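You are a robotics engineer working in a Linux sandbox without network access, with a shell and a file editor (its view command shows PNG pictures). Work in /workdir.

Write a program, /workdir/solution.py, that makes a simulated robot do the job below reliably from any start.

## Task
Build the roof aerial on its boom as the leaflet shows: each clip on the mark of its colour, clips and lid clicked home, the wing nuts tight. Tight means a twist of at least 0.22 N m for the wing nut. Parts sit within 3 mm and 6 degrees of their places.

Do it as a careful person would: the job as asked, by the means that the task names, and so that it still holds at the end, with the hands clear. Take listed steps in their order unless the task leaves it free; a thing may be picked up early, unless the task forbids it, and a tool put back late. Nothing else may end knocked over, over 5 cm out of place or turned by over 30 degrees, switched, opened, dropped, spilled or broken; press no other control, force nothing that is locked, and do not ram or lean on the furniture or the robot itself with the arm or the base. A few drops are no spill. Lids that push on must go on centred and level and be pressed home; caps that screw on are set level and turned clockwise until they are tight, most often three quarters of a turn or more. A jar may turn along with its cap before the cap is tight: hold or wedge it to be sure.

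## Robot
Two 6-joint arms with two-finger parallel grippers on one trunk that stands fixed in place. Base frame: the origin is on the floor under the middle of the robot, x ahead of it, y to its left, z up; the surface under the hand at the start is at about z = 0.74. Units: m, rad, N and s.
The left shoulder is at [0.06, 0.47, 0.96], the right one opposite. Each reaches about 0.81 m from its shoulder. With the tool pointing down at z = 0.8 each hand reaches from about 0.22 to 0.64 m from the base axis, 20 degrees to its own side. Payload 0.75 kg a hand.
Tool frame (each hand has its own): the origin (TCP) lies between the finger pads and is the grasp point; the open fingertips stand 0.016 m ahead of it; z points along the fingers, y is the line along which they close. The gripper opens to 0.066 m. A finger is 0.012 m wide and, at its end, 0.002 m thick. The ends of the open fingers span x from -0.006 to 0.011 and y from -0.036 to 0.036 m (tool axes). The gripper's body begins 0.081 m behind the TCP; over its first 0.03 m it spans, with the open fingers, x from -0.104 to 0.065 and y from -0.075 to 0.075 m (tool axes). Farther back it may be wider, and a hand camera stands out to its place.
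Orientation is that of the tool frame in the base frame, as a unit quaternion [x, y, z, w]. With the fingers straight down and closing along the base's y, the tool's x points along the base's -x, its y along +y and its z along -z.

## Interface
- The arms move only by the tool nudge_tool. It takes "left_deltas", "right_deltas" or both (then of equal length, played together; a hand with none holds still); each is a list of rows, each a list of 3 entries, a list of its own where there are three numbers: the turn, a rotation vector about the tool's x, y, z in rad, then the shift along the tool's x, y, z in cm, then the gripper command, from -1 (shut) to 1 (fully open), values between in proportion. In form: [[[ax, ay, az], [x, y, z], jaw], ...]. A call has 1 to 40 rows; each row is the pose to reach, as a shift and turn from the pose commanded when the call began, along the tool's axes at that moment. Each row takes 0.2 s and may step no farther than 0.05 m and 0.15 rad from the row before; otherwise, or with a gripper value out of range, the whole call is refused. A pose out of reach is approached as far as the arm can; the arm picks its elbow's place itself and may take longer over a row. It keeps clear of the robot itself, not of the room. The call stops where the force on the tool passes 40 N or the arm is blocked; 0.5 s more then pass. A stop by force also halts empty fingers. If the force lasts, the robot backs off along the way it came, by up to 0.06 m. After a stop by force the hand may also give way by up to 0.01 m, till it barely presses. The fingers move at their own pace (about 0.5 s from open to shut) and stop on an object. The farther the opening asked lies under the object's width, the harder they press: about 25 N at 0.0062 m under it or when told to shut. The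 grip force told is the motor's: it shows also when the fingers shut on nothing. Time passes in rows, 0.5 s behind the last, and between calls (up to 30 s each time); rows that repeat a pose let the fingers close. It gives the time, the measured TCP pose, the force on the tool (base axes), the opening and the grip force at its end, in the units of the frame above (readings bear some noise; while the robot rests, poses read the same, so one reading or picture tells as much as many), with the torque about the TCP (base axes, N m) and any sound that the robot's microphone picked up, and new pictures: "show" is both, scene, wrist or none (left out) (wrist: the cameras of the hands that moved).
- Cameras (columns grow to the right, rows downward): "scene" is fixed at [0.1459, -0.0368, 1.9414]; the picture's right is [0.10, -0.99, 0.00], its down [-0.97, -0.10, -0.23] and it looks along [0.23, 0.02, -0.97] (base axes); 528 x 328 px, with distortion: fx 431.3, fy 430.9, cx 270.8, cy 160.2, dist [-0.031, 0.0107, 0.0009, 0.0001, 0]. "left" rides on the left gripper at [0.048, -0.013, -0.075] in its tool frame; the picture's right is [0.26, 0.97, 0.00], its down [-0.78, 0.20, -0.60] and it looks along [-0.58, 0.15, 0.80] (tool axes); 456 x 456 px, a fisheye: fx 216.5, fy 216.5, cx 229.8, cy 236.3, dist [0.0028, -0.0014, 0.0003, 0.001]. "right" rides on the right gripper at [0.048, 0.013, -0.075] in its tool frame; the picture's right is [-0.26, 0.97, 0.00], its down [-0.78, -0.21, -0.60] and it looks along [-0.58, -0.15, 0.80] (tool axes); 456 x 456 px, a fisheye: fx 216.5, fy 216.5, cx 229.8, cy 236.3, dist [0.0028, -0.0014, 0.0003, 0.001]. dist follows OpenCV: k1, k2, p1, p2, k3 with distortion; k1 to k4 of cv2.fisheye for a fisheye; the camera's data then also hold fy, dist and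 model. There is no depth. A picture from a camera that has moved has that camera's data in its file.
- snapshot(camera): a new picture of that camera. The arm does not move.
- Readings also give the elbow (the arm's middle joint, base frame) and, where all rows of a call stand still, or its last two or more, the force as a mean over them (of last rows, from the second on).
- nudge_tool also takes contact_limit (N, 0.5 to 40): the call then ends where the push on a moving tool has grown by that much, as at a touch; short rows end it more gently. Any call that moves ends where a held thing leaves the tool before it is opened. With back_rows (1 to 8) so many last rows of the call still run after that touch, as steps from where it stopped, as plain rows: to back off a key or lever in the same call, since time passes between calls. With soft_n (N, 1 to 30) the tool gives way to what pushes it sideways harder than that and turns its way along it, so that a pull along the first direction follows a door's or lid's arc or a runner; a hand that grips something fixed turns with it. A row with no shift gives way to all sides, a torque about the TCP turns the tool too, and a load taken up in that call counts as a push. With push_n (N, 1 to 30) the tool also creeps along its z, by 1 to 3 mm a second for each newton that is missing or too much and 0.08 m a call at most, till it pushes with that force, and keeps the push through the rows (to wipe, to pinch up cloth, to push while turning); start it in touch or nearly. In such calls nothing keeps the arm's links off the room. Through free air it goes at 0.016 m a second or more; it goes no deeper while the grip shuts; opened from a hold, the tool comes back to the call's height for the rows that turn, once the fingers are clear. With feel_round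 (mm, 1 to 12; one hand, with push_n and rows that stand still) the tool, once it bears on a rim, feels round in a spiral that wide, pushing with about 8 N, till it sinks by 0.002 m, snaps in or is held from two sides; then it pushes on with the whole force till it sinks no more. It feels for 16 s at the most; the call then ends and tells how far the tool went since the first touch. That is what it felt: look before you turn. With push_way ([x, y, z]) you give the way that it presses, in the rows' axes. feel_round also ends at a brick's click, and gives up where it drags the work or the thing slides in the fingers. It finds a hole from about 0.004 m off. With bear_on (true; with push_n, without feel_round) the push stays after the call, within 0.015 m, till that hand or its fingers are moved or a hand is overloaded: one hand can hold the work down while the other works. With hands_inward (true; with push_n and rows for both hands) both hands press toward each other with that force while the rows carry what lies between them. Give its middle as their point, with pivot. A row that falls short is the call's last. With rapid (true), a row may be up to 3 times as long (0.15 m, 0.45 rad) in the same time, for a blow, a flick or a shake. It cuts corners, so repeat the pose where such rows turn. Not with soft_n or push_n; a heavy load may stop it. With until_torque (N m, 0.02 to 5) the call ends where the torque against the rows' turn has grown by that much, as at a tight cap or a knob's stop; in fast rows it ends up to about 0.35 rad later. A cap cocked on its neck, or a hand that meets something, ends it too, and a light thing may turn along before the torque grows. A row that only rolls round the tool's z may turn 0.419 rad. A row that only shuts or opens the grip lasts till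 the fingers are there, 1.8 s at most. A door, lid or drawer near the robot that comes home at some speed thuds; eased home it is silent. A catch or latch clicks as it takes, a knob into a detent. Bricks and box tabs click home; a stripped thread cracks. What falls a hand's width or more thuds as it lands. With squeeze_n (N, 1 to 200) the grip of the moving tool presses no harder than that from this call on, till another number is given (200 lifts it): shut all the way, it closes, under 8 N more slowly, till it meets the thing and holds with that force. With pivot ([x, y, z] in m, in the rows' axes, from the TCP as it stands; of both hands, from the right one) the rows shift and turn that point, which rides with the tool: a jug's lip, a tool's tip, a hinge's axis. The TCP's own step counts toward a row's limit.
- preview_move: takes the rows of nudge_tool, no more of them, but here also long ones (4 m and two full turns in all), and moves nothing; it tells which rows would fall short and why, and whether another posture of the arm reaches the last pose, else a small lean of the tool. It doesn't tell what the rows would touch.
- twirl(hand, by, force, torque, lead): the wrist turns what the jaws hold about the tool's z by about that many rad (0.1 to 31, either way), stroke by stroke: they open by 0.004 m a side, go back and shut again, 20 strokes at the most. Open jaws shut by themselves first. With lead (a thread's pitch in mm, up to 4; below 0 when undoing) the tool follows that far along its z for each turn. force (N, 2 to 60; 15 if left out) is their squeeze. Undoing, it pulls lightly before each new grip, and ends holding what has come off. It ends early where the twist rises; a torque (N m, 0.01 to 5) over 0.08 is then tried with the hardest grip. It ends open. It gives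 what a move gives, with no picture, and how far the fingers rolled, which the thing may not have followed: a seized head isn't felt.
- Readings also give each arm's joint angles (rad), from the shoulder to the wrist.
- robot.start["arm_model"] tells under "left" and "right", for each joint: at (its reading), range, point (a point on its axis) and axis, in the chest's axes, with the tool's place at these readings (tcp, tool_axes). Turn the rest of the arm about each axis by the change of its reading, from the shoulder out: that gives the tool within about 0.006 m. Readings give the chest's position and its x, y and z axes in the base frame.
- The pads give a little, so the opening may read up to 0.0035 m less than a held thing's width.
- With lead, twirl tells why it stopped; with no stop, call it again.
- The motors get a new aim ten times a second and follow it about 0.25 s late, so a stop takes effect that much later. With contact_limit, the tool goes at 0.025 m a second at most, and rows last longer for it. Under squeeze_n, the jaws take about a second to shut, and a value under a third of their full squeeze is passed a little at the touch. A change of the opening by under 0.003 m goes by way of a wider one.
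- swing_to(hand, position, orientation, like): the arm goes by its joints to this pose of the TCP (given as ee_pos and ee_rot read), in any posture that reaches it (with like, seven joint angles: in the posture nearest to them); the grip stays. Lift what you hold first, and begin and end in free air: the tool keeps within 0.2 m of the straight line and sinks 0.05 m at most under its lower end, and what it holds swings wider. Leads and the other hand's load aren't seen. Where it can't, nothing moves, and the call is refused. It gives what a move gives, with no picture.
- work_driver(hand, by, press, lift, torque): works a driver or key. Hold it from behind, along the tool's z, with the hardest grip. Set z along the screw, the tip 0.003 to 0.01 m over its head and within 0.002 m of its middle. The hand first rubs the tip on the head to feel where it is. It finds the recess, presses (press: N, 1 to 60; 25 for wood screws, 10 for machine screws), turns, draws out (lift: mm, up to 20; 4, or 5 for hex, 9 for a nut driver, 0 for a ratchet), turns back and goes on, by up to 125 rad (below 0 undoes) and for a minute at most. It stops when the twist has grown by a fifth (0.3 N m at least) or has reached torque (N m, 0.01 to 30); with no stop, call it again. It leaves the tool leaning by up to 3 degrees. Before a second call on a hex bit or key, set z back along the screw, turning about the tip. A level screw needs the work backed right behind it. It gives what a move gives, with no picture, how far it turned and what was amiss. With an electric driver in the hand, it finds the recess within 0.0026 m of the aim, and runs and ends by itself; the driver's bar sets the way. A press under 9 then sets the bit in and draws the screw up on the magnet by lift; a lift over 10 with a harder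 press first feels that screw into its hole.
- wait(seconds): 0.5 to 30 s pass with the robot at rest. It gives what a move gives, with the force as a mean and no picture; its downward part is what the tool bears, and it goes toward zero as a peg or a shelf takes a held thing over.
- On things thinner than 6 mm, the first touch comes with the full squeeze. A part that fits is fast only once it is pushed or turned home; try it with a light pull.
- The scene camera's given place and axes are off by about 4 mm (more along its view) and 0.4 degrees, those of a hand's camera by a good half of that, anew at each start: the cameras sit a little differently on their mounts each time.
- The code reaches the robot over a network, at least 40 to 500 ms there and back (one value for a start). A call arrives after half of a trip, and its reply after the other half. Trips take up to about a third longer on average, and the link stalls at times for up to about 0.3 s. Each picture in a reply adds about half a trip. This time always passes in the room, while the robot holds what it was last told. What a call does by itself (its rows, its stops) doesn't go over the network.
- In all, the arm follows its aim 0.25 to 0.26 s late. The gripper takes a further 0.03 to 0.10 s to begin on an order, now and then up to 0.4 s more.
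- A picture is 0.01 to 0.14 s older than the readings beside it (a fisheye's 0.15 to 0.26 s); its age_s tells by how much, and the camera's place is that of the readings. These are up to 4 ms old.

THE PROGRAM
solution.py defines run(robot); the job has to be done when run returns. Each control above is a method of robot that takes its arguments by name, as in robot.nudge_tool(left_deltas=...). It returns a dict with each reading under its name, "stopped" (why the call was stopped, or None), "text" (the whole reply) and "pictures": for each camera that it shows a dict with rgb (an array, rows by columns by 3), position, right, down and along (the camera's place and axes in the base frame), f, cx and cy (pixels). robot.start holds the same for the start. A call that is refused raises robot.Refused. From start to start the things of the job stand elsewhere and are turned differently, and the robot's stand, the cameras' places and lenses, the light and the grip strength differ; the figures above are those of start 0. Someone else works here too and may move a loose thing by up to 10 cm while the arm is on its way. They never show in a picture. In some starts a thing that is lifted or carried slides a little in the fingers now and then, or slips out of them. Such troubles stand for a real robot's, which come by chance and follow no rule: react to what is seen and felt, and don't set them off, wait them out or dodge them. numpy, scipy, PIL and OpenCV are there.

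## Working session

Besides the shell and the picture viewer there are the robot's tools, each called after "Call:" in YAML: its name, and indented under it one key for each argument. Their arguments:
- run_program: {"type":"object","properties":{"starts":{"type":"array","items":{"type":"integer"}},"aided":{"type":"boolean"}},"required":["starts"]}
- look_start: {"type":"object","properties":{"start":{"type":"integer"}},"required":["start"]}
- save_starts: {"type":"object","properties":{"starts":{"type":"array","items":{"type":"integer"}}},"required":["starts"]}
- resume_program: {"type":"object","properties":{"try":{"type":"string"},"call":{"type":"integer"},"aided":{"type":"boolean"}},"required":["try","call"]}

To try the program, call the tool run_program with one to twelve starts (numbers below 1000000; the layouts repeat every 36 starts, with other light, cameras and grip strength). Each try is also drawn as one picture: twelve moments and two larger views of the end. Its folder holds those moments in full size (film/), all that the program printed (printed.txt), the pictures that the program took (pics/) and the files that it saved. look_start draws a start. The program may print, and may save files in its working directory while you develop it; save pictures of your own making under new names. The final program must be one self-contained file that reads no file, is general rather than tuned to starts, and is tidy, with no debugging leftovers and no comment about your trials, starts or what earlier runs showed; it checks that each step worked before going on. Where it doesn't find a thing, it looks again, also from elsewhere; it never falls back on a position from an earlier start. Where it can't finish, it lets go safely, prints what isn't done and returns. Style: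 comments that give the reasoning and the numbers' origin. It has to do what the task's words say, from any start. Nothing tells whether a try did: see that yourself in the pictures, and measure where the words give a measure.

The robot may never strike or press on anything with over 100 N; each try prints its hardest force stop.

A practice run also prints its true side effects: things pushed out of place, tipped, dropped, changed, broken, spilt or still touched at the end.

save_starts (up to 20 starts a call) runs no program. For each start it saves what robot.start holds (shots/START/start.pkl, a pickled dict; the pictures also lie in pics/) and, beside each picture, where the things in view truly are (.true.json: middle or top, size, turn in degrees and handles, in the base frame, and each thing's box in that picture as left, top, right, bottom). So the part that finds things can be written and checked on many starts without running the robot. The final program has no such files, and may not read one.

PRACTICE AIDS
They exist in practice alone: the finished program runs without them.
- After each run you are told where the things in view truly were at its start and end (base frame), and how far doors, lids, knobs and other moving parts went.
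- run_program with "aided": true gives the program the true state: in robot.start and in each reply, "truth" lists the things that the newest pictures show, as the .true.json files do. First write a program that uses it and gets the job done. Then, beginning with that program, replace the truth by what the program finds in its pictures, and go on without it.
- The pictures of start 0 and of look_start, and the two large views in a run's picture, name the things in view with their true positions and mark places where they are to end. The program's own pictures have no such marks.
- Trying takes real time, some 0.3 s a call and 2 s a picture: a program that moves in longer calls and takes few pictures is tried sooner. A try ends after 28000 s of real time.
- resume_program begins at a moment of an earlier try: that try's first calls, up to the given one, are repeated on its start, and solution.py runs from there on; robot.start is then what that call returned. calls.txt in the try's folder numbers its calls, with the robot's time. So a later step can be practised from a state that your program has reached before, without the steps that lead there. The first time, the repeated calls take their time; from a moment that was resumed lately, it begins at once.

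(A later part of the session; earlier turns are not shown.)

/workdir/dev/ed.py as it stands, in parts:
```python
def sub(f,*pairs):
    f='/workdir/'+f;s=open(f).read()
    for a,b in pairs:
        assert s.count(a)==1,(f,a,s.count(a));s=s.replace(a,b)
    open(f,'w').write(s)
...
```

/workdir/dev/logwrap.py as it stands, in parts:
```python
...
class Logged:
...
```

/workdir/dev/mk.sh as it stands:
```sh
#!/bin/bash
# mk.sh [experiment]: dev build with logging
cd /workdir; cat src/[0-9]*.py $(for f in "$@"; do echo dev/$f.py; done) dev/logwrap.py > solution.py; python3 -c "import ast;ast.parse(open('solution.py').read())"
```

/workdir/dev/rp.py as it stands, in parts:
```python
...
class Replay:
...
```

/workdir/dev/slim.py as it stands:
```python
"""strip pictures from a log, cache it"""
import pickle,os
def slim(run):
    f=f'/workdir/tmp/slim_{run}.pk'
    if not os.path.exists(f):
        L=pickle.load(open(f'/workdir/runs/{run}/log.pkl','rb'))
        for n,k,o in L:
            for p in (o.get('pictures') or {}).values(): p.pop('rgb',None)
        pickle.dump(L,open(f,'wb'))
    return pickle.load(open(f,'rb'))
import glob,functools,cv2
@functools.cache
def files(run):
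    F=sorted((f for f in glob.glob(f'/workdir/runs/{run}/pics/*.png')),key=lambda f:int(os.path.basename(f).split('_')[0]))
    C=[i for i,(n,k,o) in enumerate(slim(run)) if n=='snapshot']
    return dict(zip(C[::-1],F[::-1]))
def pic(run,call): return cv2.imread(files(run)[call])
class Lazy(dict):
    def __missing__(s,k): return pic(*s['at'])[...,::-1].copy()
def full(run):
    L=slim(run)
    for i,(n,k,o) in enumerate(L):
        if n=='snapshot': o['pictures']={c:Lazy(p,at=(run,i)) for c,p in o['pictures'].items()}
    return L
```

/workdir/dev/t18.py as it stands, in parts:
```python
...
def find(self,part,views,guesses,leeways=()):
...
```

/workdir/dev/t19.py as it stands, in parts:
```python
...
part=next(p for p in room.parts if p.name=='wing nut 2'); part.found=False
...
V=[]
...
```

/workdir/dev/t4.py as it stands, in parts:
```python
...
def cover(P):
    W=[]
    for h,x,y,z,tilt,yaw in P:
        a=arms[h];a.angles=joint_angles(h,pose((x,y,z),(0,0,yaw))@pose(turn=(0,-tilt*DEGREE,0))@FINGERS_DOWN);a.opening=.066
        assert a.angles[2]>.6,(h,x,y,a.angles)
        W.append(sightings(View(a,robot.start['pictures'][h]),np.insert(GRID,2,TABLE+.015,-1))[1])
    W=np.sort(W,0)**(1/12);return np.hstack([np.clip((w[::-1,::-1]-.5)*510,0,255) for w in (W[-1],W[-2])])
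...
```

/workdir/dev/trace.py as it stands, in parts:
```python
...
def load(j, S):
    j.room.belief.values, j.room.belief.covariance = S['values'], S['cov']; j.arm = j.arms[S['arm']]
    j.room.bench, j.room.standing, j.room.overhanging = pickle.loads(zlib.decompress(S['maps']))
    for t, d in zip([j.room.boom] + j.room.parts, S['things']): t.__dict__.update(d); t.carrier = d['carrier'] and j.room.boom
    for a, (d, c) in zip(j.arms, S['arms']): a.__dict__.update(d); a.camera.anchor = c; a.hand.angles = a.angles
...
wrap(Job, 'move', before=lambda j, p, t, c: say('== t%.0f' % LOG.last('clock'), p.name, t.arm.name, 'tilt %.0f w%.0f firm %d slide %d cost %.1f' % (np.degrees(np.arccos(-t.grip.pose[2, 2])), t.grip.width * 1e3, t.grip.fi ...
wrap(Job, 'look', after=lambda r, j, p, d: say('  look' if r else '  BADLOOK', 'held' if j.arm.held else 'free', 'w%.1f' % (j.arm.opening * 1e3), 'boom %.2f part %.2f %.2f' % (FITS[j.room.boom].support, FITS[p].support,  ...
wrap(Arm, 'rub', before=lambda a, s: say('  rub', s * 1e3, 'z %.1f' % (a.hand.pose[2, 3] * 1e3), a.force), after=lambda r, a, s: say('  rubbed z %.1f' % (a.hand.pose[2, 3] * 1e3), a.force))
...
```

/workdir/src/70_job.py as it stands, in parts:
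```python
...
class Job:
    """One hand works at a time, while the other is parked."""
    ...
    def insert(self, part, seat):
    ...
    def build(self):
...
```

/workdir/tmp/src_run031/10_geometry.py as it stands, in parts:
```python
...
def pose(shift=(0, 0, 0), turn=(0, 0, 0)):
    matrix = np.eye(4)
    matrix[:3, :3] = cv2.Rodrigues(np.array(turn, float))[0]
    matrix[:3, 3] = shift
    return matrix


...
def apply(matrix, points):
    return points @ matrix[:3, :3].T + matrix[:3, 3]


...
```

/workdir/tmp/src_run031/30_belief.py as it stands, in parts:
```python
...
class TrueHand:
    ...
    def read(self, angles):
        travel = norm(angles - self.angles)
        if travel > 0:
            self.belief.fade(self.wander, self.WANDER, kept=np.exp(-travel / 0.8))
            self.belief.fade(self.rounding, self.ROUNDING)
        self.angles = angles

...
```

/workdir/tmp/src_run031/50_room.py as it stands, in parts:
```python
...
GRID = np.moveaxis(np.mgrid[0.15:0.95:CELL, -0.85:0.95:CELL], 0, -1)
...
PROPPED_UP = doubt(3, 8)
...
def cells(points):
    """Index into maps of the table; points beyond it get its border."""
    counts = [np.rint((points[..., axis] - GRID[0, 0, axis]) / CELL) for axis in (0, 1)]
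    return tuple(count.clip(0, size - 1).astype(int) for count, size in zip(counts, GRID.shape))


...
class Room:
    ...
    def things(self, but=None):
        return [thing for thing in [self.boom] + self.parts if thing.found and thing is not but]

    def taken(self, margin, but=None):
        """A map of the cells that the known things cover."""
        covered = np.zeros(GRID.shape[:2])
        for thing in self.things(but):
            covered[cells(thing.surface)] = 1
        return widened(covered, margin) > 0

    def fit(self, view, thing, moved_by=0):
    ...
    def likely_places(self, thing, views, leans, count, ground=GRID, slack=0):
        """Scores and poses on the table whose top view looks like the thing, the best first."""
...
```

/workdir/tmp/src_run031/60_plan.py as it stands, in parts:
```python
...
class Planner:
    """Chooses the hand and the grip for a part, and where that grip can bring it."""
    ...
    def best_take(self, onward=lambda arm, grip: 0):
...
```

View /workdir/tmp/a.png

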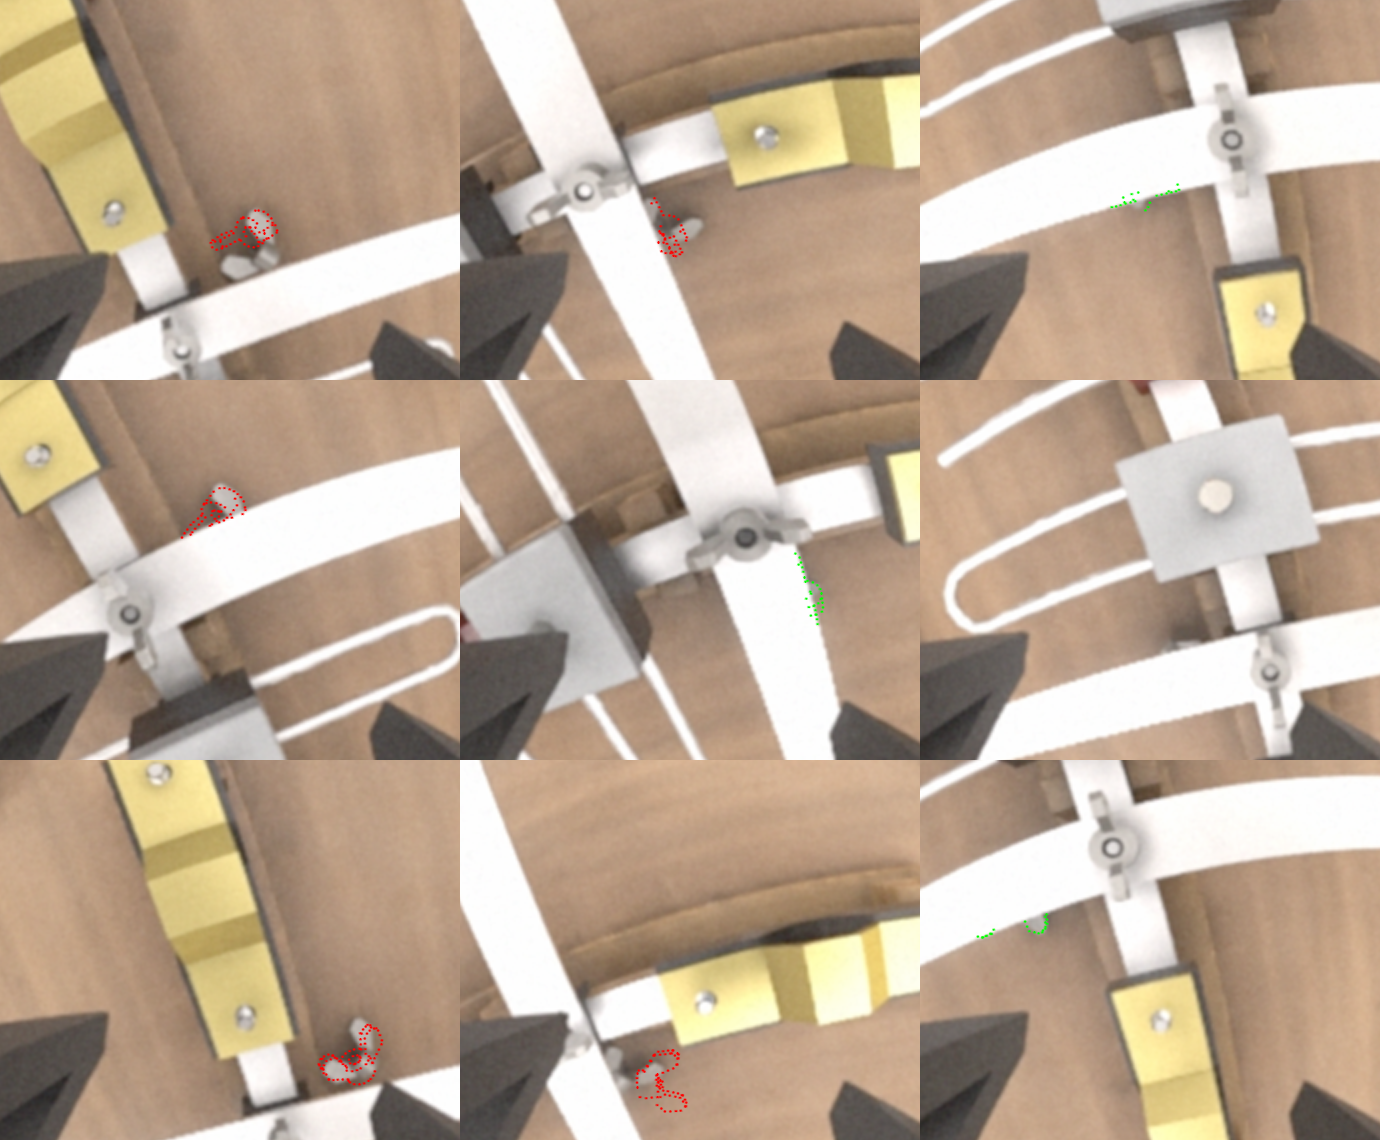

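```bash
cd /workdir && python3 - <<'E'
import glob,re
for f in sorted(glob.glob('runs/02[457]_*/trace.txt')+glob.glob('runs/03[01]_*/trace.txt')):
    L=open(f).read().split('\n')
    for i,l in enumerate(L):
        if ' == ' in l: cur=re.search(r't\d+ (.*?) (left|right)',l)[1]; n=0; dest='seat' in l
        if 'held' in l: n+=1
        if 'slipped out' in l and '031_start86' not in f:
            s=next((x for x in L[i:i+14] if 'sought' in x),'-')
            print(f[5:16],cur,'seat' if dest else 'table','looks',n,s[s.find('true'):][:34])
E
```

```text
024_start57 saddle seat looks 2 true [ 45. 400.   8.] 179.0/0 err 
025_start40 wing nut 1 table looks 0 true [-66. 213.   7.] 65.0/90 err 
030_start78 strap table looks 1 true [-119.  587.    7.] 92.0/0 er
030_start86 reflector seat looks 2 true [ 99. 168.  12.] 18.0/179 err
031_start95 dipole seat looks 2 true [ 54. 292.  34.] -129.0/0 err
031_start95 saddle seat looks 0 true [106. 281.   8.] 174.0/0 err 
031_start98 white director table looks 0 true [ 112. -106.   16.] 97.0/9 er
```

```bash
cd /workdir && python3 - <<'E'
import sys; sys.path.insert(0,'dev')
from ed import *
sub('src/50_room.py',
('''    def taken(self, margin, but=None):
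        """A map of the cells that the known things cover."""
        covered = np.zeros(GRID.shape[:2])
        for thing in self.things(but):
            covered[cells(thing.surface)] = 1
''','''    def taken(self, margin, but=None):
        """A map of the cells on which known things lie."""
        covered = np.zeros(GRID.shape[:2])
        for thing in self.things(but):
            if not thing.carrier:
                covered[cells(thing.surface)] = 1
'''))
E
dev/mk.sh trace; cat >> dev/t19.py <<'E'
for j in range(3):
  close=V[3*j:3*j+3]
  ok=room.find(part,close,[g for rest in part.rests for g in room.likely_places(part,close,[rest],2,ground)],[PROPPED_UP]); print(ok,apply(part.pose,part.middle)*1e3,part.pose[2,2])
  if ok:
    P=Planner(room,job.arms,part); t=P.best_take(); print(len(P.ways_out),t.cost,t.arm and t.grip.width)
E
cd dev; python3 t19.py | grep -v "\[4[23]"
```

```text
[(0, np.float64(8.9)), (50, np.float64(11.6)), (180, np.float64(12.9)), (90, np.float64(7.6)), (115, np.float64(7.4))]
0   tilt   0 0.36 [570. 144.] 0.41/0.14 0.42/0.15 0.00/0.00 = 0.98
0   tilt   0 0.07 [578. 168.] 0.48/0.16 0.34/0.18 0.00/0.00 = 1.00
0   tilt  50 0.36 [575.2 150.4] 0.51/0.20 0.58/0.09 0.00/0.00 = 1.23
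0   tilt  50 0.06 [566.9 110.2] 0.00/0.00 0.00/0.00 0.32/-0.01 = 0.32
0   tilt 180 0.35 [570. 146.] 0.64/0.46 0.51/0.36 0.00/0.00 = 1.56
0   tilt 180 0.06 [564. 100.] 0.00/0.00 0.00/0.00 0.00/0.00 = 0.00
0   tilt  90 0.43 [577.3 138.9] 0.76/0.52 0.46/0.39 0.00/0.00 = 1.68
0   tilt  90 0.12 [576.9 173.3] 0.34/0.23 0.25/0.21 0.00/0.00 = 0.81
0   tilt 115 0.40 [575.7 138.3] 0.78/0.58 0.71/0.43 0.00/0.00 = 2.00
0   tilt 115 0.10 [577.4 172.6] 0.30/0.18 0.28/0.21 0.00/0.00 = 0.78
1   tilt   0 0.24 [574. 154.] 0.55/0.17 0.81/0.29 0.00/0.00 = 1.59
1   tilt   0 0.06 [572. 122.] 0.00/0.00 0.00/0.00 0.00/0.00 = 0.00
1   tilt  50 0.25 [576.8 154. ] 0.55/0.29 0.70/0.24 0.00/0.00 = 1.51
1   tilt  50 0.07 [580.8 120.6] 0.00/0.00 0.00/0.00 0.00/0.00 = 0.00
1   tilt 180 0.25 [574. 154.] 0.51/0.17 0.64/0.11 0.00/0.00 = 1.29
1   tilt 180 0.07 [572. 120.] 0.00/0.00 0.00/0.00 0.00/0.00 = 0.00
1   tilt  90 0.18 [559.1 163.2] 0.43/0.21 0.00/0.00 0.00/0.00 = 0.54
1   tilt  90 0.12 [584.4 137. ] 0.85/0.57 0.00/0.00 0.86/0.45 = 2.22
1   tilt 115 0.17 [575.4 150.1] 0.31/0.20 0.00/0.00 0.00/0.00 = 0.41
1   tilt 115 0.06 [562.3 125.7] 0.00/0.00 0.00/0.00 0.38/0.15 = 0.45
2   tilt   0 0.38 [566. 140.] 0.59/0.37 0.44/0.14 0.00/0.00 = 1.29
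2   tilt   0 0.12 [566. 166.] 0.50/0.23 0.34/0.16 0.23/0.06 = 1.29
2   tilt  50 0.40 [562.6 136.1] 0.56/0.24 0.56/0.26 0.00/0.00 = 1.37
2   tilt  50 0.08 [563.7 174.4] 0.47/0.20 0.52/0.22 0.25/0.09 = 1.51
2   tilt 180 0.35 [564. 142.] 0.63/0.50 0.67/0.25 0.00/0.00 = 1.67
2   tilt 180 0.09 [564. 168.] 0.37/0.19 0.57/0.17 0.21/0.02 = 1.33
2   tilt  90 0.46 [577.3 136.9] 0.71/0.55 0.56/0.25 0.00/0.00 = 1.67
2   tilt  90 0.11 [559.1 168. ] 0.45/0.21 0.33/0.13 0.22/0.07 = 1.20
2   tilt 115 0.44 [575.7 134.3] 0.77/0.63 0.70/0.36 0.00/0.00 = 1.97
2   tilt 115 0.11 [560.1 164.6] 0.22/0.11 0.42/0.10 0.00/0.00 = 0.74
True [569.1 140.6 746.6] -0.4109756376922274
10 inf None
False [568.5 145.3 752.4] 0.66974919389734
True [570.  140.6 748.3] -0.3804886314338178
10 inf None
```

View /workdir/tmp/a.png

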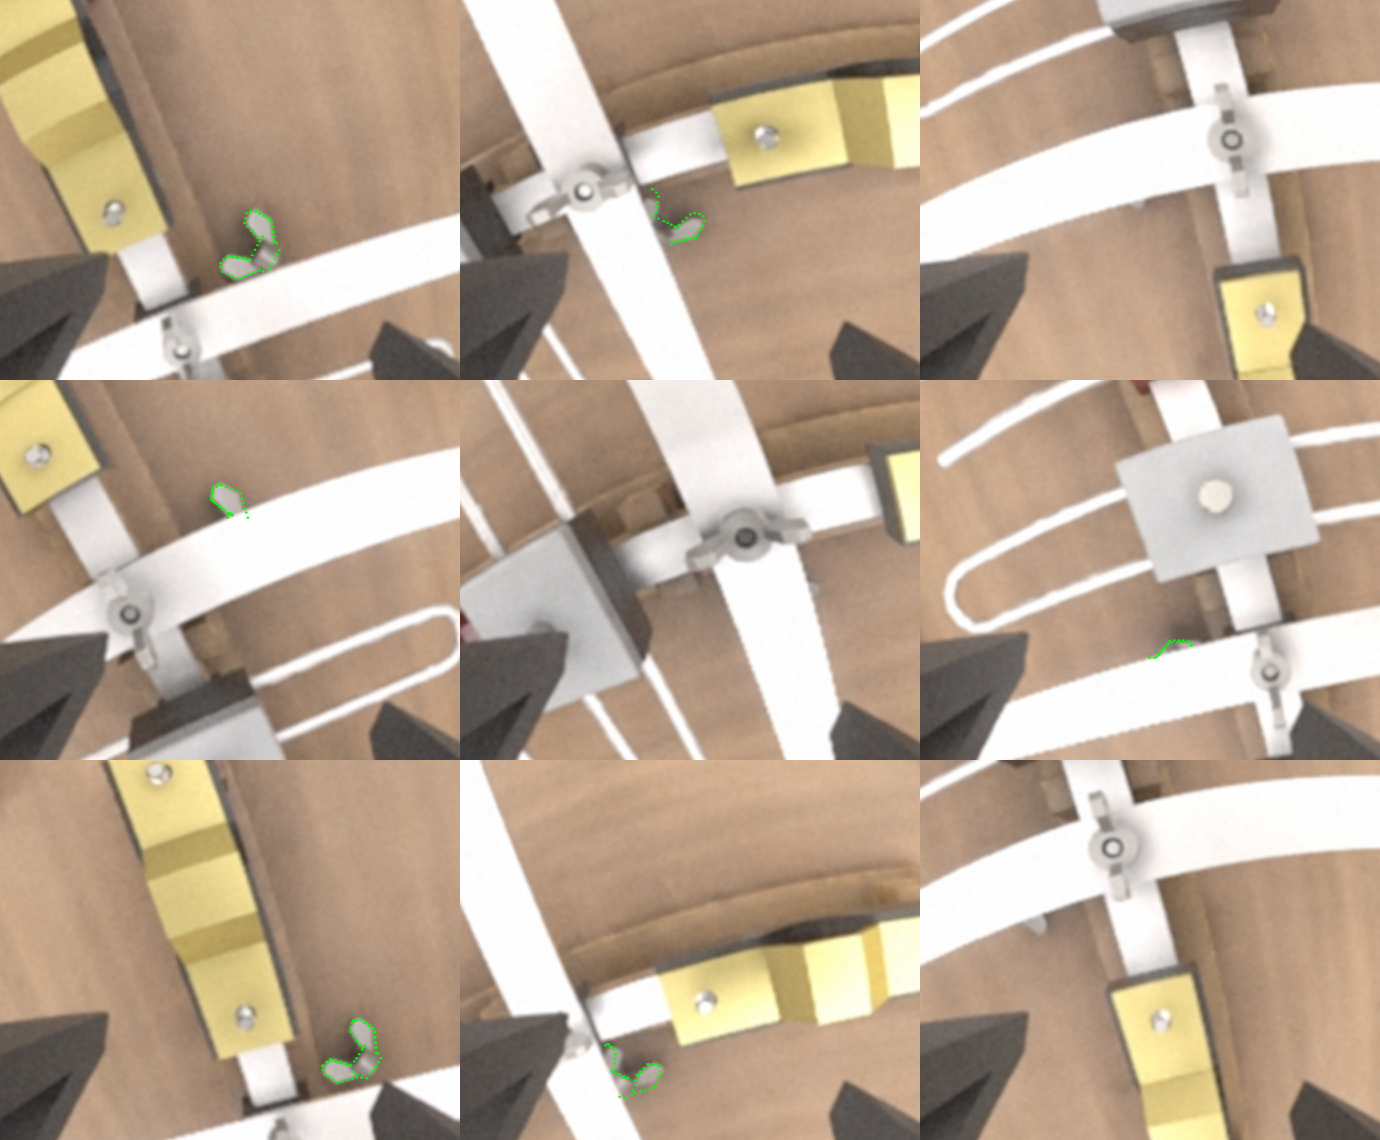

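```bash
cd /workdir; dev/mk.sh trace; cp -r src tmp/src_run033
```

```text
(no output)
```

Call:
run_program:
  starts: [65,67,68,70,71,83,89]
  aided: true

```text
start 65: the program ran to its end; ended at 108 s after 38 calls; force stops 0; side effects: none; picture: runs/033_start65/film.png
truly, at the start (base frame, m): flat reflector middle [0.605, 0.237, 0.75], turned 2.0 degrees; mast saddle middle [0.392, 0.552, 0.748], turned 71.0 degrees; mast strap middle [0.604, 0.546, 0.747], turned 139.0 degrees; red director middle [0.434, -0.408, 0.753], turned 177.0 degrees; orange director middle [0.337, -0.363, 0.753], turned 1.0 degrees; yellow director middle [0.726, -0.311, 0.753], turned 6.0 degrees; green director middle [0.372, -0.111, 0.753], turned 157.0 degrees; blue director middle [0.601, -0.4, 0.753], turned 1.0 degrees; purple director middle [0.502, -0.384, 0.753], turned 8.0 degrees; white director middle [0.592, -0.086, 0.753], turned -136.0 degrees; folded dipole middle [0.485, 0.455, 0.758], turned -90.0 degrees; dipole lid middle [0.387, 0.255, 0.752], turned 49.0 degrees; wing nut middle [0.323, 0.195, 0.751], turned -71.0 degrees; wing nut middle [0.318, 0.436, 0.751], turned -118.0 degrees; wing nut middle [0.454, 0.582, 0.751], turned -78.0 degrees; aerial boom middle [0.485, 0.06, 0.792], turned -90.0 degrees
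truly, at the end (base frame, m): flat reflector middle [0.605, 0.237, 0.75], turned 2.0 degrees; mast saddle middle [0.392, 0.552, 0.748], turned 71.0 degrees; mast strap middle [0.604, 0.546, 0.747], turned 139.0 degrees; red director middle [0.434, -0.408, 0.753], turned 177.0 degrees; orange director middle [0.337, -0.363, 0.753], turned 1.0 degrees; yellow director middle [0.726, -0.311, 0.753], turned 6.0 degrees; green director middle [0.372, -0.111, 0.753], turned 157.0 degrees; blue director middle [0.601, -0.4, 0.753], turned 1.0 degrees; purple director middle [0.502, -0.384, 0.753], turned 8.0 degrees; white director middle [0.592, -0.086, 0.753], turned -136.0 degrees; folded dipole middle [0.485, 0.455, 0.758], turned -90.0 degrees; dipole lid middle [0.387, 0.255, 0.752], turned 49.0 degrees; wing nut middle [0.323, 0.195, 0.751], turned -71.0 degrees; wing nut middle [0.318, 0.436, 0.751], turned -118.0 degrees; wing nut middle [0.454, 0.582, 0.751], turned -78.0 degrees; address label middle [0.449, 0.695, 0.815], turned -90.0 degrees
90, in build
    self.move(part, take, drop)
    ~~~~~~~~~^^^^^^^^^^^^^^^^^^
  File "solution.py", line 2032, in g
    try: r = f(*a, **k)
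             ~^^^^^^^^^
  File "solution.py", line 1912, in move
    self.grasp(part, take)
    ~~~~~~~~~~^^^^^^^^^^^^
  File "solution.py", line 1699, in grasp
    part.found = self.look(part, part.slipping(1.5, 2), support)
                 ~~~~~~~~~^^^^^^^^^^^^^^^^^^^^^^^^^^^^^^^^^^^^^^
  File "solution.py", line 2036, in g
    if after: after(r, *a, **k)
              ~~~~~^^^^^^^^^^^^
TypeError: <lambda>() takes 4 positional arguments but 5 were given

calls 39 pics 20 cpu 119 wall 444 MB 527

start 67: the program ran to its end; ended at 86 s after 38 calls; force stops 0; side effects: none; picture: runs/033_start67/film.png
truly, at the start (base frame, m): flat reflector middle [0.399, 0.289, 0.75], turned 1.0 degrees; mast saddle middle [0.439, 0.601, 0.748], turned 70.0 degrees; mast strap middle [0.57, 0.312, 0.747], turned -121.0 degrees; red director middle [0.472, -0.348, 0.753], turned 0.0 degrees; orange director middle [0.375, -0.081, 0.753], turned 22.0 degrees; yellow director middle [0.678, -0.299, 0.753], turned -72.0 degrees; green director middle [0.391, -0.389, 0.753], turned 4.0 degrees; blue director middle [0.666, -0.161, 0.753], turned 105.0 degrees; purple director middle [0.433, -0.312, 0.753], turned 3.0 degrees; white director middle [0.562, -0.335, 0.753], turned -4.0 degrees; folded dipole middle [0.498, 0.493, 0.758], turned -91.0 degrees; dipole lid middle [0.552, 0.011, 0.752], turned 70.0 degrees; wing nut middle [0.341, 0.045, 0.751], turned -55.0 degrees; wing nut middle [0.415, 0.067, 0.751], turned -159.0 degrees; wing nut middle [0.596, 0.214, 0.751], turned -81.0 degrees; aerial boom middle [0.485, 0.11, 0.792], turned -90.0 degrees
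truly, at the end (base frame, m): flat reflector middle [0.399, 0.289, 0.75], turned 1.0 degrees; mast saddle middle [0.439, 0.601, 0.748], turned 70.0 degrees; mast strap middle [0.57, 0.312, 0.747], turned -121.0 degrees; red director middle [0.472, -0.348, 0.753], turned 0.0 degrees; orange director middle [0.375, -0.081, 0.753], turned 22.0 degrees; yellow director middle [0.678, -0.299, 0.753], turned -72.0 degrees; green director middle [0.391, -0.389, 0.753], turned 4.0 degrees; blue director middle [0.666, -0.161, 0.753], turned 105.0 degrees; purple director middle [0.433, -0.312, 0.753], turned 3.0 degrees; white director middle [0.562, -0.335, 0.753], turned -4.0 degrees; folded dipole middle [0.498, 0.493, 0.758], turned -91.0 degrees; dipole lid middle [0.552, 0.011, 0.752], turned 70.0 degrees; wing nut middle [0.415, 0.067, 0.751], turned -159.0 degrees; wing nut middle [0.596, 0.214, 0.751], turned -81.0 degrees; address label middle [0.449, 0.745, 0.815], turned -90.0 degrees; label feeder middle [0.486, 0.745, 0.777], turned -90.0 degrees
90, in build
    self.move(part, take, drop)
    ~~~~~~~~~^^^^^^^^^^^^^^^^^^
  File "solution.py", line 2032, in g
    try: r = f(*a, **k)
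             ~^^^^^^^^^
  File "solution.py", line 1912, in move
    self.grasp(part, take)
    ~~~~~~~~~~^^^^^^^^^^^^
  File "solution.py", line 1699, in grasp
    part.found = self.look(part, part.slipping(1.5, 2), support)
                 ~~~~~~~~~^^^^^^^^^^^^^^^^^^^^^^^^^^^^^^^^^^^^^^
  File "solution.py", line 2036, in g
    if after: after(r, *a, **k)
              ~~~~~^^^^^^^^^^^^
TypeError: <lambda>() takes 4 positional arguments but 5 were given

calls 39 pics 20 cpu 117 wall 447 MB 529

start 68: the program ran to its end; ended at 86 s after 38 calls; force stops 0; side effects: none; picture: runs/033_start68/film.png
truly, at the start (base frame, m): flat reflector middle [0.524, 0.34, 0.75], turned -95.0 degrees; mast saddle middle [0.436, 0.238, 0.748], turned 56.0 degrees; mast strap middle [0.526, 0.46, 0.747], turned 174.0 degrees; red director middle [0.533, -0.405, 0.753], turned -147.0 degrees; orange director middle [0.399, -0.458, 0.753], turned 146.0 degrees; yellow director middle [0.753, -0.292, 0.753], turned 168.0 degrees; green director middle [0.452, -0.075, 0.753], turned -127.0 degrees; blue director middle [0.661, -0.464, 0.753], turned 35.0 degrees; purple director middle [0.457, -0.232, 0.753], turned 44.0 degrees; white director middle [0.634, -0.257, 0.753], turned 55.0 degrees; folded dipole middle [0.592, 0.404, 0.758], turned -91.0 degrees; dipole lid middle [0.63, 0.072, 0.752], turned 160.0 degrees; wing nut middle [0.436, 0.114, 0.751], turned 116.0 degrees; wing nut middle [0.431, 0.009, 0.751], turned -26.0 degrees; wing nut middle [0.38, 0.399, 0.751], turned 168.0 degrees; aerial boom middle [0.535, 0.01, 0.792], turned -90.0 degrees
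truly, at the end (base frame, m): flat reflector middle [0.524, 0.34, 0.75], turned -95.0 degrees; mast saddle middle [0.436, 0.238, 0.748], turned 56.0 degrees; mast strap middle [0.526, 0.46, 0.747], turned 174.0 degrees; red director middle [0.533, -0.405, 0.753], turned -147.0 degrees; orange director middle [0.399, -0.511, 0.753], turned 141.0 degrees; yellow director middle [0.753, -0.292, 0.753], turned 168.0 degrees; green director middle [0.452, -0.075, 0.753], turned -127.0 degrees; blue director middle [0.661, -0.464, 0.753], turned 35.0 degrees; purple director middle [0.457, -0.232, 0.753], turned 44.0 degrees; white director middle [0.634, -0.257, 0.753], turned 55.0 degrees; folded dipole middle [0.592, 0.404, 0.758], turned -91.0 degrees; dipole lid middle [0.63, 0.072, 0.752], turned 160.0 degrees; wing nut middle [0.436, 0.114, 0.751], turned 116.0 degrees; wing nut middle [0.431, 0.009, 0.751], turned -26.0 degrees; wing nut middle [0.38, 0.399, 0.751], turned 168.0 degrees; address label middle [0.499, 0.645, 0.815], turned -90.0 degrees
90, in build
    self.move(part, take, drop)
    ~~~~~~~~~^^^^^^^^^^^^^^^^^^
  File "solution.py", line 2032, in g
    try: r = f(*a, **k)
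             ~^^^^^^^^^
  File "solution.py", line 1912, in move
    self.grasp(part, take)
    ~~~~~~~~~~^^^^^^^^^^^^
  File "solution.py", line 1699, in grasp
    part.found = self.look(part, part.slipping(1.5, 2), support)
                 ~~~~~~~~~^^^^^^^^^^^^^^^^^^^^^^^^^^^^^^^^^^^^^^
  File "solution.py", line 2036, in g
    if after: after(r, *a, **k)
              ~~~~~^^^^^^^^^^^^
TypeError: <lambda>() takes 4 positional arguments but 5 were given

calls 39 pics 20 cpu 130 wall 465 MB 564

start 70: the program ran to its end; ended at 88 s after 38 calls; force stops 0; side effects: none; picture: runs/033_start70/film.png
truly, at the start (base frame, m): flat reflector middle [0.627, 0.354, 0.75], turned -108.0 degrees; mast saddle middle [0.394, 0.551, 0.748], turned 178.0 degrees; mast strap middle [0.547, 0.546, 0.747], turned 5.0 degrees; red director middle [0.438, -0.35, 0.753], turned 0.0 degrees; orange director middle [0.339, -0.338, 0.753], turned -12.0 degrees; green director middle [0.314, -0.098, 0.753], turned -23.0 degrees; blue director middle [0.67, -0.455, 0.753], turned -175.0 degrees; purple director middle [0.482, -0.331, 0.753], turned -5.0 degrees; white director middle [0.544, -0.2, 0.753], turned -79.0 degrees; folded dipole middle [0.425, 0.474, 0.758], turned -96.0 degrees; dipole lid middle [0.535, 0.121, 0.752], turned -66.0 degrees; wing nut middle [0.501, 0.236, 0.751], turned 93.0 degrees; wing nut middle [0.325, 0.265, 0.751], turned -132.0 degrees; wing nut middle [0.317, 0.324, 0.751], turned 144.0 degrees; aerial boom middle [0.435, 0.06, 0.792], turned -90.0 degrees; leaflet middle [0.697, 0.064, 0.882], turned -93.0 degrees
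truly, at the end (base frame, m): flat reflector middle [0.627, 0.354, 0.75], turned -108.0 degrees; mast saddle middle [0.394, 0.551, 0.748], turned 178.0 degrees; mast strap middle [0.547, 0.546, 0.747], turned 5.0 degrees; red director middle [0.438, -0.35, 0.753], turned 0.0 degrees; orange director middle [0.339, -0.338, 0.753], turned -12.0 degrees; yellow director middle [0.542, -0.405, 0.753], turned 178.0 degrees; green director middle [0.314, -0.098, 0.753], turned -23.0 degrees; blue director middle [0.67, -0.455, 0.753], turned -175.0 degrees; purple director middle [0.482, -0.331, 0.753], turned -5.0 degrees; white director middle [0.544, -0.2, 0.753], turned -79.0 degrees; folded dipole middle [0.425, 0.474, 0.758], turned -96.0 degrees; dipole lid middle [0.535, 0.121, 0.752], turned -66.0 degrees; wing nut middle [0.501, 0.236, 0.751], turned 93.0 degrees; wing nut middle [0.325, 0.265, 0.751], turned -132.0 degrees; wing nut middle [0.317, 0.324, 0.751], turned 144.0 degrees; address label middle [0.399, 0.695, 0.815], turned -90.0 degrees
90, in build
    self.move(part, take, drop)
    ~~~~~~~~~^^^^^^^^^^^^^^^^^^
  File "solution.py", line 2032, in g
    try: r = f(*a, **k)
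             ~^^^^^^^^^
  File "solution.py", line 1912, in move
    self.grasp(part, take)
    ~~~~~~~~~~^^^^^^^^^^^^
  File "solution.py", line 1699, in grasp
    part.found = self.look(part, part.slipping(1.5, 2), support)
                 ~~~~~~~~~^^^^^^^^^^^^^^^^^^^^^^^^^^^^^^^^^^^^^^
  File "solution.py", line 2036, in g
    if after: after(r, *a, **k)
              ~~~~~^^^^^^^^^^^^
TypeError: <lambda>() takes 4 positional arguments but 5 were given

calls 39 pics 20 cpu 117 wall 412 MB 529

start 71: the program ran to its end; ended at 112 s after 39 calls; force stops 0; side effects: none; picture: runs/033_start71/film.png
truly, at the start (base frame, m): flat reflector middle [0.466, 0.396, 0.75], turned -92.0 degrees; mast saddle middle [0.357, 0.552, 0.748], turned 87.0 degrees; mast strap middle [0.62, 0.547, 0.747], turned 83.0 degrees; red director middle [0.385, -0.141, 0.753], turned 22.0 degrees; orange director middle [0.399, -0.366, 0.753], turned 2.0 degrees; yellow director middle [0.648, -0.205, 0.753], turned -90.0 degrees; green director middle [0.559, -0.281, 0.753], turned -93.0 degrees; blue director middle [0.757, -0.332, 0.753], turned 177.0 degrees; purple director middle [0.353, -0.32, 0.753], turned 6.0 degrees; white director middle [0.527, -0.376, 0.753], turned -26.0 degrees; folded dipole middle [0.485, 0.455, 0.758], turned -90.0 degrees; dipole lid middle [0.391, 0.193, 0.752], turned -111.0 degrees; wing nut middle [0.472, 0.575, 0.751], turned -116.0 degrees; wing nut middle [0.407, 0.272, 0.751], turned 110.0 degrees; wing nut middle [0.6, 0.316, 0.751], turned 27.0 degrees; aerial boom middle [0.485, 0.06, 0.792], turned -90.0 degrees
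truly, at the end (base frame, m): flat reflector middle [0.466, 0.396, 0.75], turned -92.0 degrees; mast saddle middle [0.357, 0.552, 0.748], turned 87.0 degrees; mast strap middle [0.62, 0.547, 0.747], turned 83.0 degrees; red director middle [0.385, -0.141, 0.753], turned 22.0 degrees; orange director middle [0.399, -0.366, 0.753], turned 2.0 degrees; yellow director middle [0.648, -0.205, 0.753], turned -90.0 degrees; green director middle [0.559, -0.281, 0.753], turned -93.0 degrees; blue director middle [0.757, -0.332, 0.753], turned 177.0 degrees; purple director middle [0.353, -0.32, 0.753], turned 6.0 degrees; white director middle [0.527, -0.376, 0.753], turned -26.0 degrees; folded dipole middle [0.485, 0.455, 0.758], turned -90.0 degrees; dipole lid middle [0.391, 0.193, 0.752], turned -111.0 degrees; wing nut middle [0.472, 0.575, 0.751], turned -116.0 degrees; wing nut middle [0.407, 0.272, 0.751], turned 110.0 degrees; wing nut middle [0.6, 0.316, 0.751], turned 27.0 degrees; aerial boom middle [0.485, 0.06, 0.792], turned -90.0 degrees
90, in build
    self.move(part, take, drop)
    ~~~~~~~~~^^^^^^^^^^^^^^^^^^
  File "solution.py", line 2032, in g
    try: r = f(*a, **k)
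             ~^^^^^^^^^
  File "solution.py", line 1912, in move
    self.grasp(part, take)
    ~~~~~~~~~~^^^^^^^^^^^^
  File "solution.py", line 1699, in grasp
    part.found = self.look(part, part.slipping(1.5, 2), support)
                 ~~~~~~~~~^^^^^^^^^^^^^^^^^^^^^^^^^^^^^^^^^^^^^^
  File "solution.py", line 2036, in g
    if after: after(r, *a, **k)
              ~~~~~^^^^^^^^^^^^
TypeError: <lambda>() takes 4 positional arguments but 5 were given

calls 40 pics 20 cpu 118 wall 452 MB 520

start 83: the program ran to its end; ended at 93 s after 38 calls; force stops 0; side effects: none; picture: runs/033_start83/film.png
truly, at the start (base frame, m): flat reflector middle [0.546, 0.439, 0.75], turned 90.0 degrees; mast saddle middle [0.374, 0.606, 0.748], turned 112.0 degrees; mast strap middle [0.487, 0.606, 0.747], turned 85.0 degrees; red director middle [0.574, -0.243, 0.753], turned 104.0 degrees; orange director middle [0.438, -0.084, 0.753], turned 80.0 degrees; yellow director middle [0.604, -0.085, 0.753], turned -156.0 degrees; green director middle [0.387, -0.228, 0.753], turned 3.0 degrees; blue director middle [0.745, -0.31, 0.753], turned 81.0 degrees; purple director middle [0.314, -0.242, 0.753], turned -11.0 degrees; white director middle [0.41, -0.402, 0.753], turned -142.0 degrees; folded dipole middle [0.434, 0.496, 0.758], turned -86.0 degrees; dipole lid middle [0.574, 0.154, 0.752], turned 116.0 degrees; wing nut middle [0.416, 0.22, 0.751], turned 121.0 degrees; wing nut middle [0.35, 0.364, 0.751], turned 55.0 degrees; wing nut middle [0.606, 0.375, 0.751], turned -45.0 degrees; aerial boom middle [0.485, 0.11, 0.792], turned -90.0 degrees
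truly, at the end (base frame, m): flat reflector middle [0.546, 0.439, 0.75], turned 90.0 degrees; mast saddle middle [0.374, 0.606, 0.748], turned 112.0 degrees; mast strap middle [0.487, 0.606, 0.747], turned 85.0 degrees; red director middle [0.574, -0.243, 0.753], turned 104.0 degrees; orange director middle [0.438, -0.084, 0.753], turned 80.0 degrees; yellow director middle [0.604, -0.085, 0.753], turned -156.0 degrees; green director middle [0.387, -0.228, 0.753], turned 3.0 degrees; blue director middle [0.745, -0.31, 0.753], turned 81.0 degrees; purple director middle [0.314, -0.242, 0.753], turned -11.0 degrees; white director middle [0.41, -0.402, 0.753], turned -142.0 degrees; folded dipole middle [0.434, 0.496, 0.758], turned -86.0 degrees; dipole lid middle [0.574, 0.154, 0.752], turned 116.0 degrees; wing nut middle [0.416, 0.22, 0.751], turned 121.0 degrees; wing nut middle [0.35, 0.364, 0.751], turned 55.0 degrees; wing nut middle [0.606, 0.375, 0.751], turned -45.0 degrees; aerial boom middle [0.485, 0.11, 0.792], turned -90.0 degrees
90, in build
    self.move(part, take, drop)
    ~~~~~~~~~^^^^^^^^^^^^^^^^^^
  File "solution.py", line 2032, in g
    try: r = f(*a, **k)
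             ~^^^^^^^^^
  File "solution.py", line 1912, in move
    self.grasp(part, take)
    ~~~~~~~~~~^^^^^^^^^^^^
  File "solution.py", line 1699, in grasp
    part.found = self.look(part, part.slipping(1.5, 2), support)
                 ~~~~~~~~~^^^^^^^^^^^^^^^^^^^^^^^^^^^^^^^^^^^^^^
  File "solution.py", line 2036, in g
    if after: after(r, *a, **k)
              ~~~~~^^^^^^^^^^^^
TypeError: <lambda>() takes 4 positional arguments but 5 were given

calls 39 pics 20 cpu 119 wall 440 MB 543

start 89: the program ran to its end; ended at 93 s after 38 calls; force stops 0; side effects: none; picture: runs/033_start89/film.png
truly, at the start (base frame, m): flat reflector middle [0.443, 0.292, 0.75], turned -87.0 degrees; mast saddle middle [0.364, 0.516, 0.748], turned -23.0 degrees; mast strap middle [0.616, 0.59, 0.747], turned -110.0 degrees; red director middle [0.418, -0.446, 0.753], turned 33.0 degrees; orange director middle [0.414, -0.08, 0.753], turned -150.0 degrees; yellow director middle [0.678, -0.3, 0.753], turned 170.0 degrees; green director middle [0.329, -0.238, 0.753], turned -8.0 degrees; blue director middle [0.559, -0.226, 0.753], turned 69.0 degrees; purple director middle [0.386, -0.252, 0.753], turned 170.0 degrees; white director middle [0.586, -0.095, 0.753], turned -143.0 degrees; folded dipole middle [0.528, 0.401, 0.758], turned -95.0 degrees; dipole lid middle [0.617, 0.08, 0.752], turned 166.0 degrees; wing nut middle [0.332, 0.124, 0.751], turned 152.0 degrees; wing nut middle [0.399, 0.158, 0.751], turned -37.0 degrees; wing nut middle [0.543, 0.107, 0.751], turned -155.0 degrees; aerial boom middle [0.485, 0.06, 0.792], turned -90.0 degrees
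truly, at the end (base frame, m): flat reflector middle [0.443, 0.292, 0.75], turned -87.0 degrees; mast saddle middle [0.364, 0.516, 0.748], turned -23.0 degrees; mast strap middle [0.616, 0.59, 0.747], turned -110.0 degrees; red director middle [0.418, -0.446, 0.753], turned 33.0 degrees; orange director middle [0.414, -0.08, 0.753], turned -150.0 degrees; yellow director middle [0.678, -0.3, 0.753], turned 170.0 degrees; green director middle [0.329, -0.238, 0.753], turned -8.0 degrees; blue director middle [0.559, -0.226, 0.753], turned 69.0 degrees; purple director middle [0.386, -0.252, 0.753], turned 170.0 degrees; white director middle [0.586, -0.095, 0.753], turned -143.0 degrees; folded dipole middle [0.528, 0.401, 0.758], turned -95.0 degrees; dipole lid middle [0.617, 0.08, 0.752], turned 166.0 degrees; wing nut middle [0.332, 0.124, 0.751], turned 152.0 degrees; wing nut middle [0.399, 0.158, 0.751], turned -37.0 degrees; wing nut middle [0.543, 0.107, 0.751], turned -155.0 degrees; address label middle [0.449, 0.695, 0.815], turned -90.0 degrees
90, in build
    self.move(part, take, drop)
    ~~~~~~~~~^^^^^^^^^^^^^^^^^^
  File "solution.py", line 2032, in g
    try: r = f(*a, **k)
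             ~^^^^^^^^^
  File "solution.py", line 1912, in move
    self.grasp(part, take)
    ~~~~~~~~~~^^^^^^^^^^^^
  File "solution.py", line 1699, in grasp
    part.found = self.look(part, part.slipping(1.5, 2), support)
                 ~~~~~~~~~^^^^^^^^^^^^^^^^^^^^^^^^^^^^^^^^^^^^^^
  File "solution.py", line 2036, in g
    if after: after(r, *a, **k)
              ~~~~~^^^^^^^^^^^^
TypeError: <lambda>() takes 4 positional arguments but 5 were given

calls 39 pics 20 cpu 117 wall 441 MB 539
```

```bash
cd /workdir && sed -i "s/wrap(Job, 'look', after=lambda r, j, p, d:/wrap(Job, 'look', after=lambda r, j, p, *d:/" dev/trace.py && dev/mk.sh trace && cat > dev/chk.py <<'E'
"""replays a logged run from its saved states through the present code, to catch slips of the pen"""
from rp import *
import glob
run=sys.argv[1]; N=sorted(int(f.split('state')[-1][:-3]) for f in glob.glob(f'/workdir/runs/{run}/state*.pk'))
solution.print=lambda *a:0
for n in N[:2]+N[-5:]:
    R=Replay(run); solution.LOG=L=Logged(R); job=Job(L); load(job,pickle.load(open(f'/workdir/runs/{run}/state{n}.pk','rb'))); R.i=n
    job.survey=lambda:0; c=itertools.count(); ts=job.take_stock; job.take_stock=lambda:ts() if next(c)<1 else []
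    try: job.build(); print(n,'ok',R.i)
    except AssertionError as e: print(n,'diverged',e)
E
cd dev && time python3 chk.py 031_start91
```

```text
35 ok 79
79 ok 108
466 ok 493
493 ok 640
640 diverged (658, 'nudge_tool', 'snapshot')
781 ok 798
798 ok 947
real	1m1.079s
user	0m58.556s
sys	0m2.551s
```

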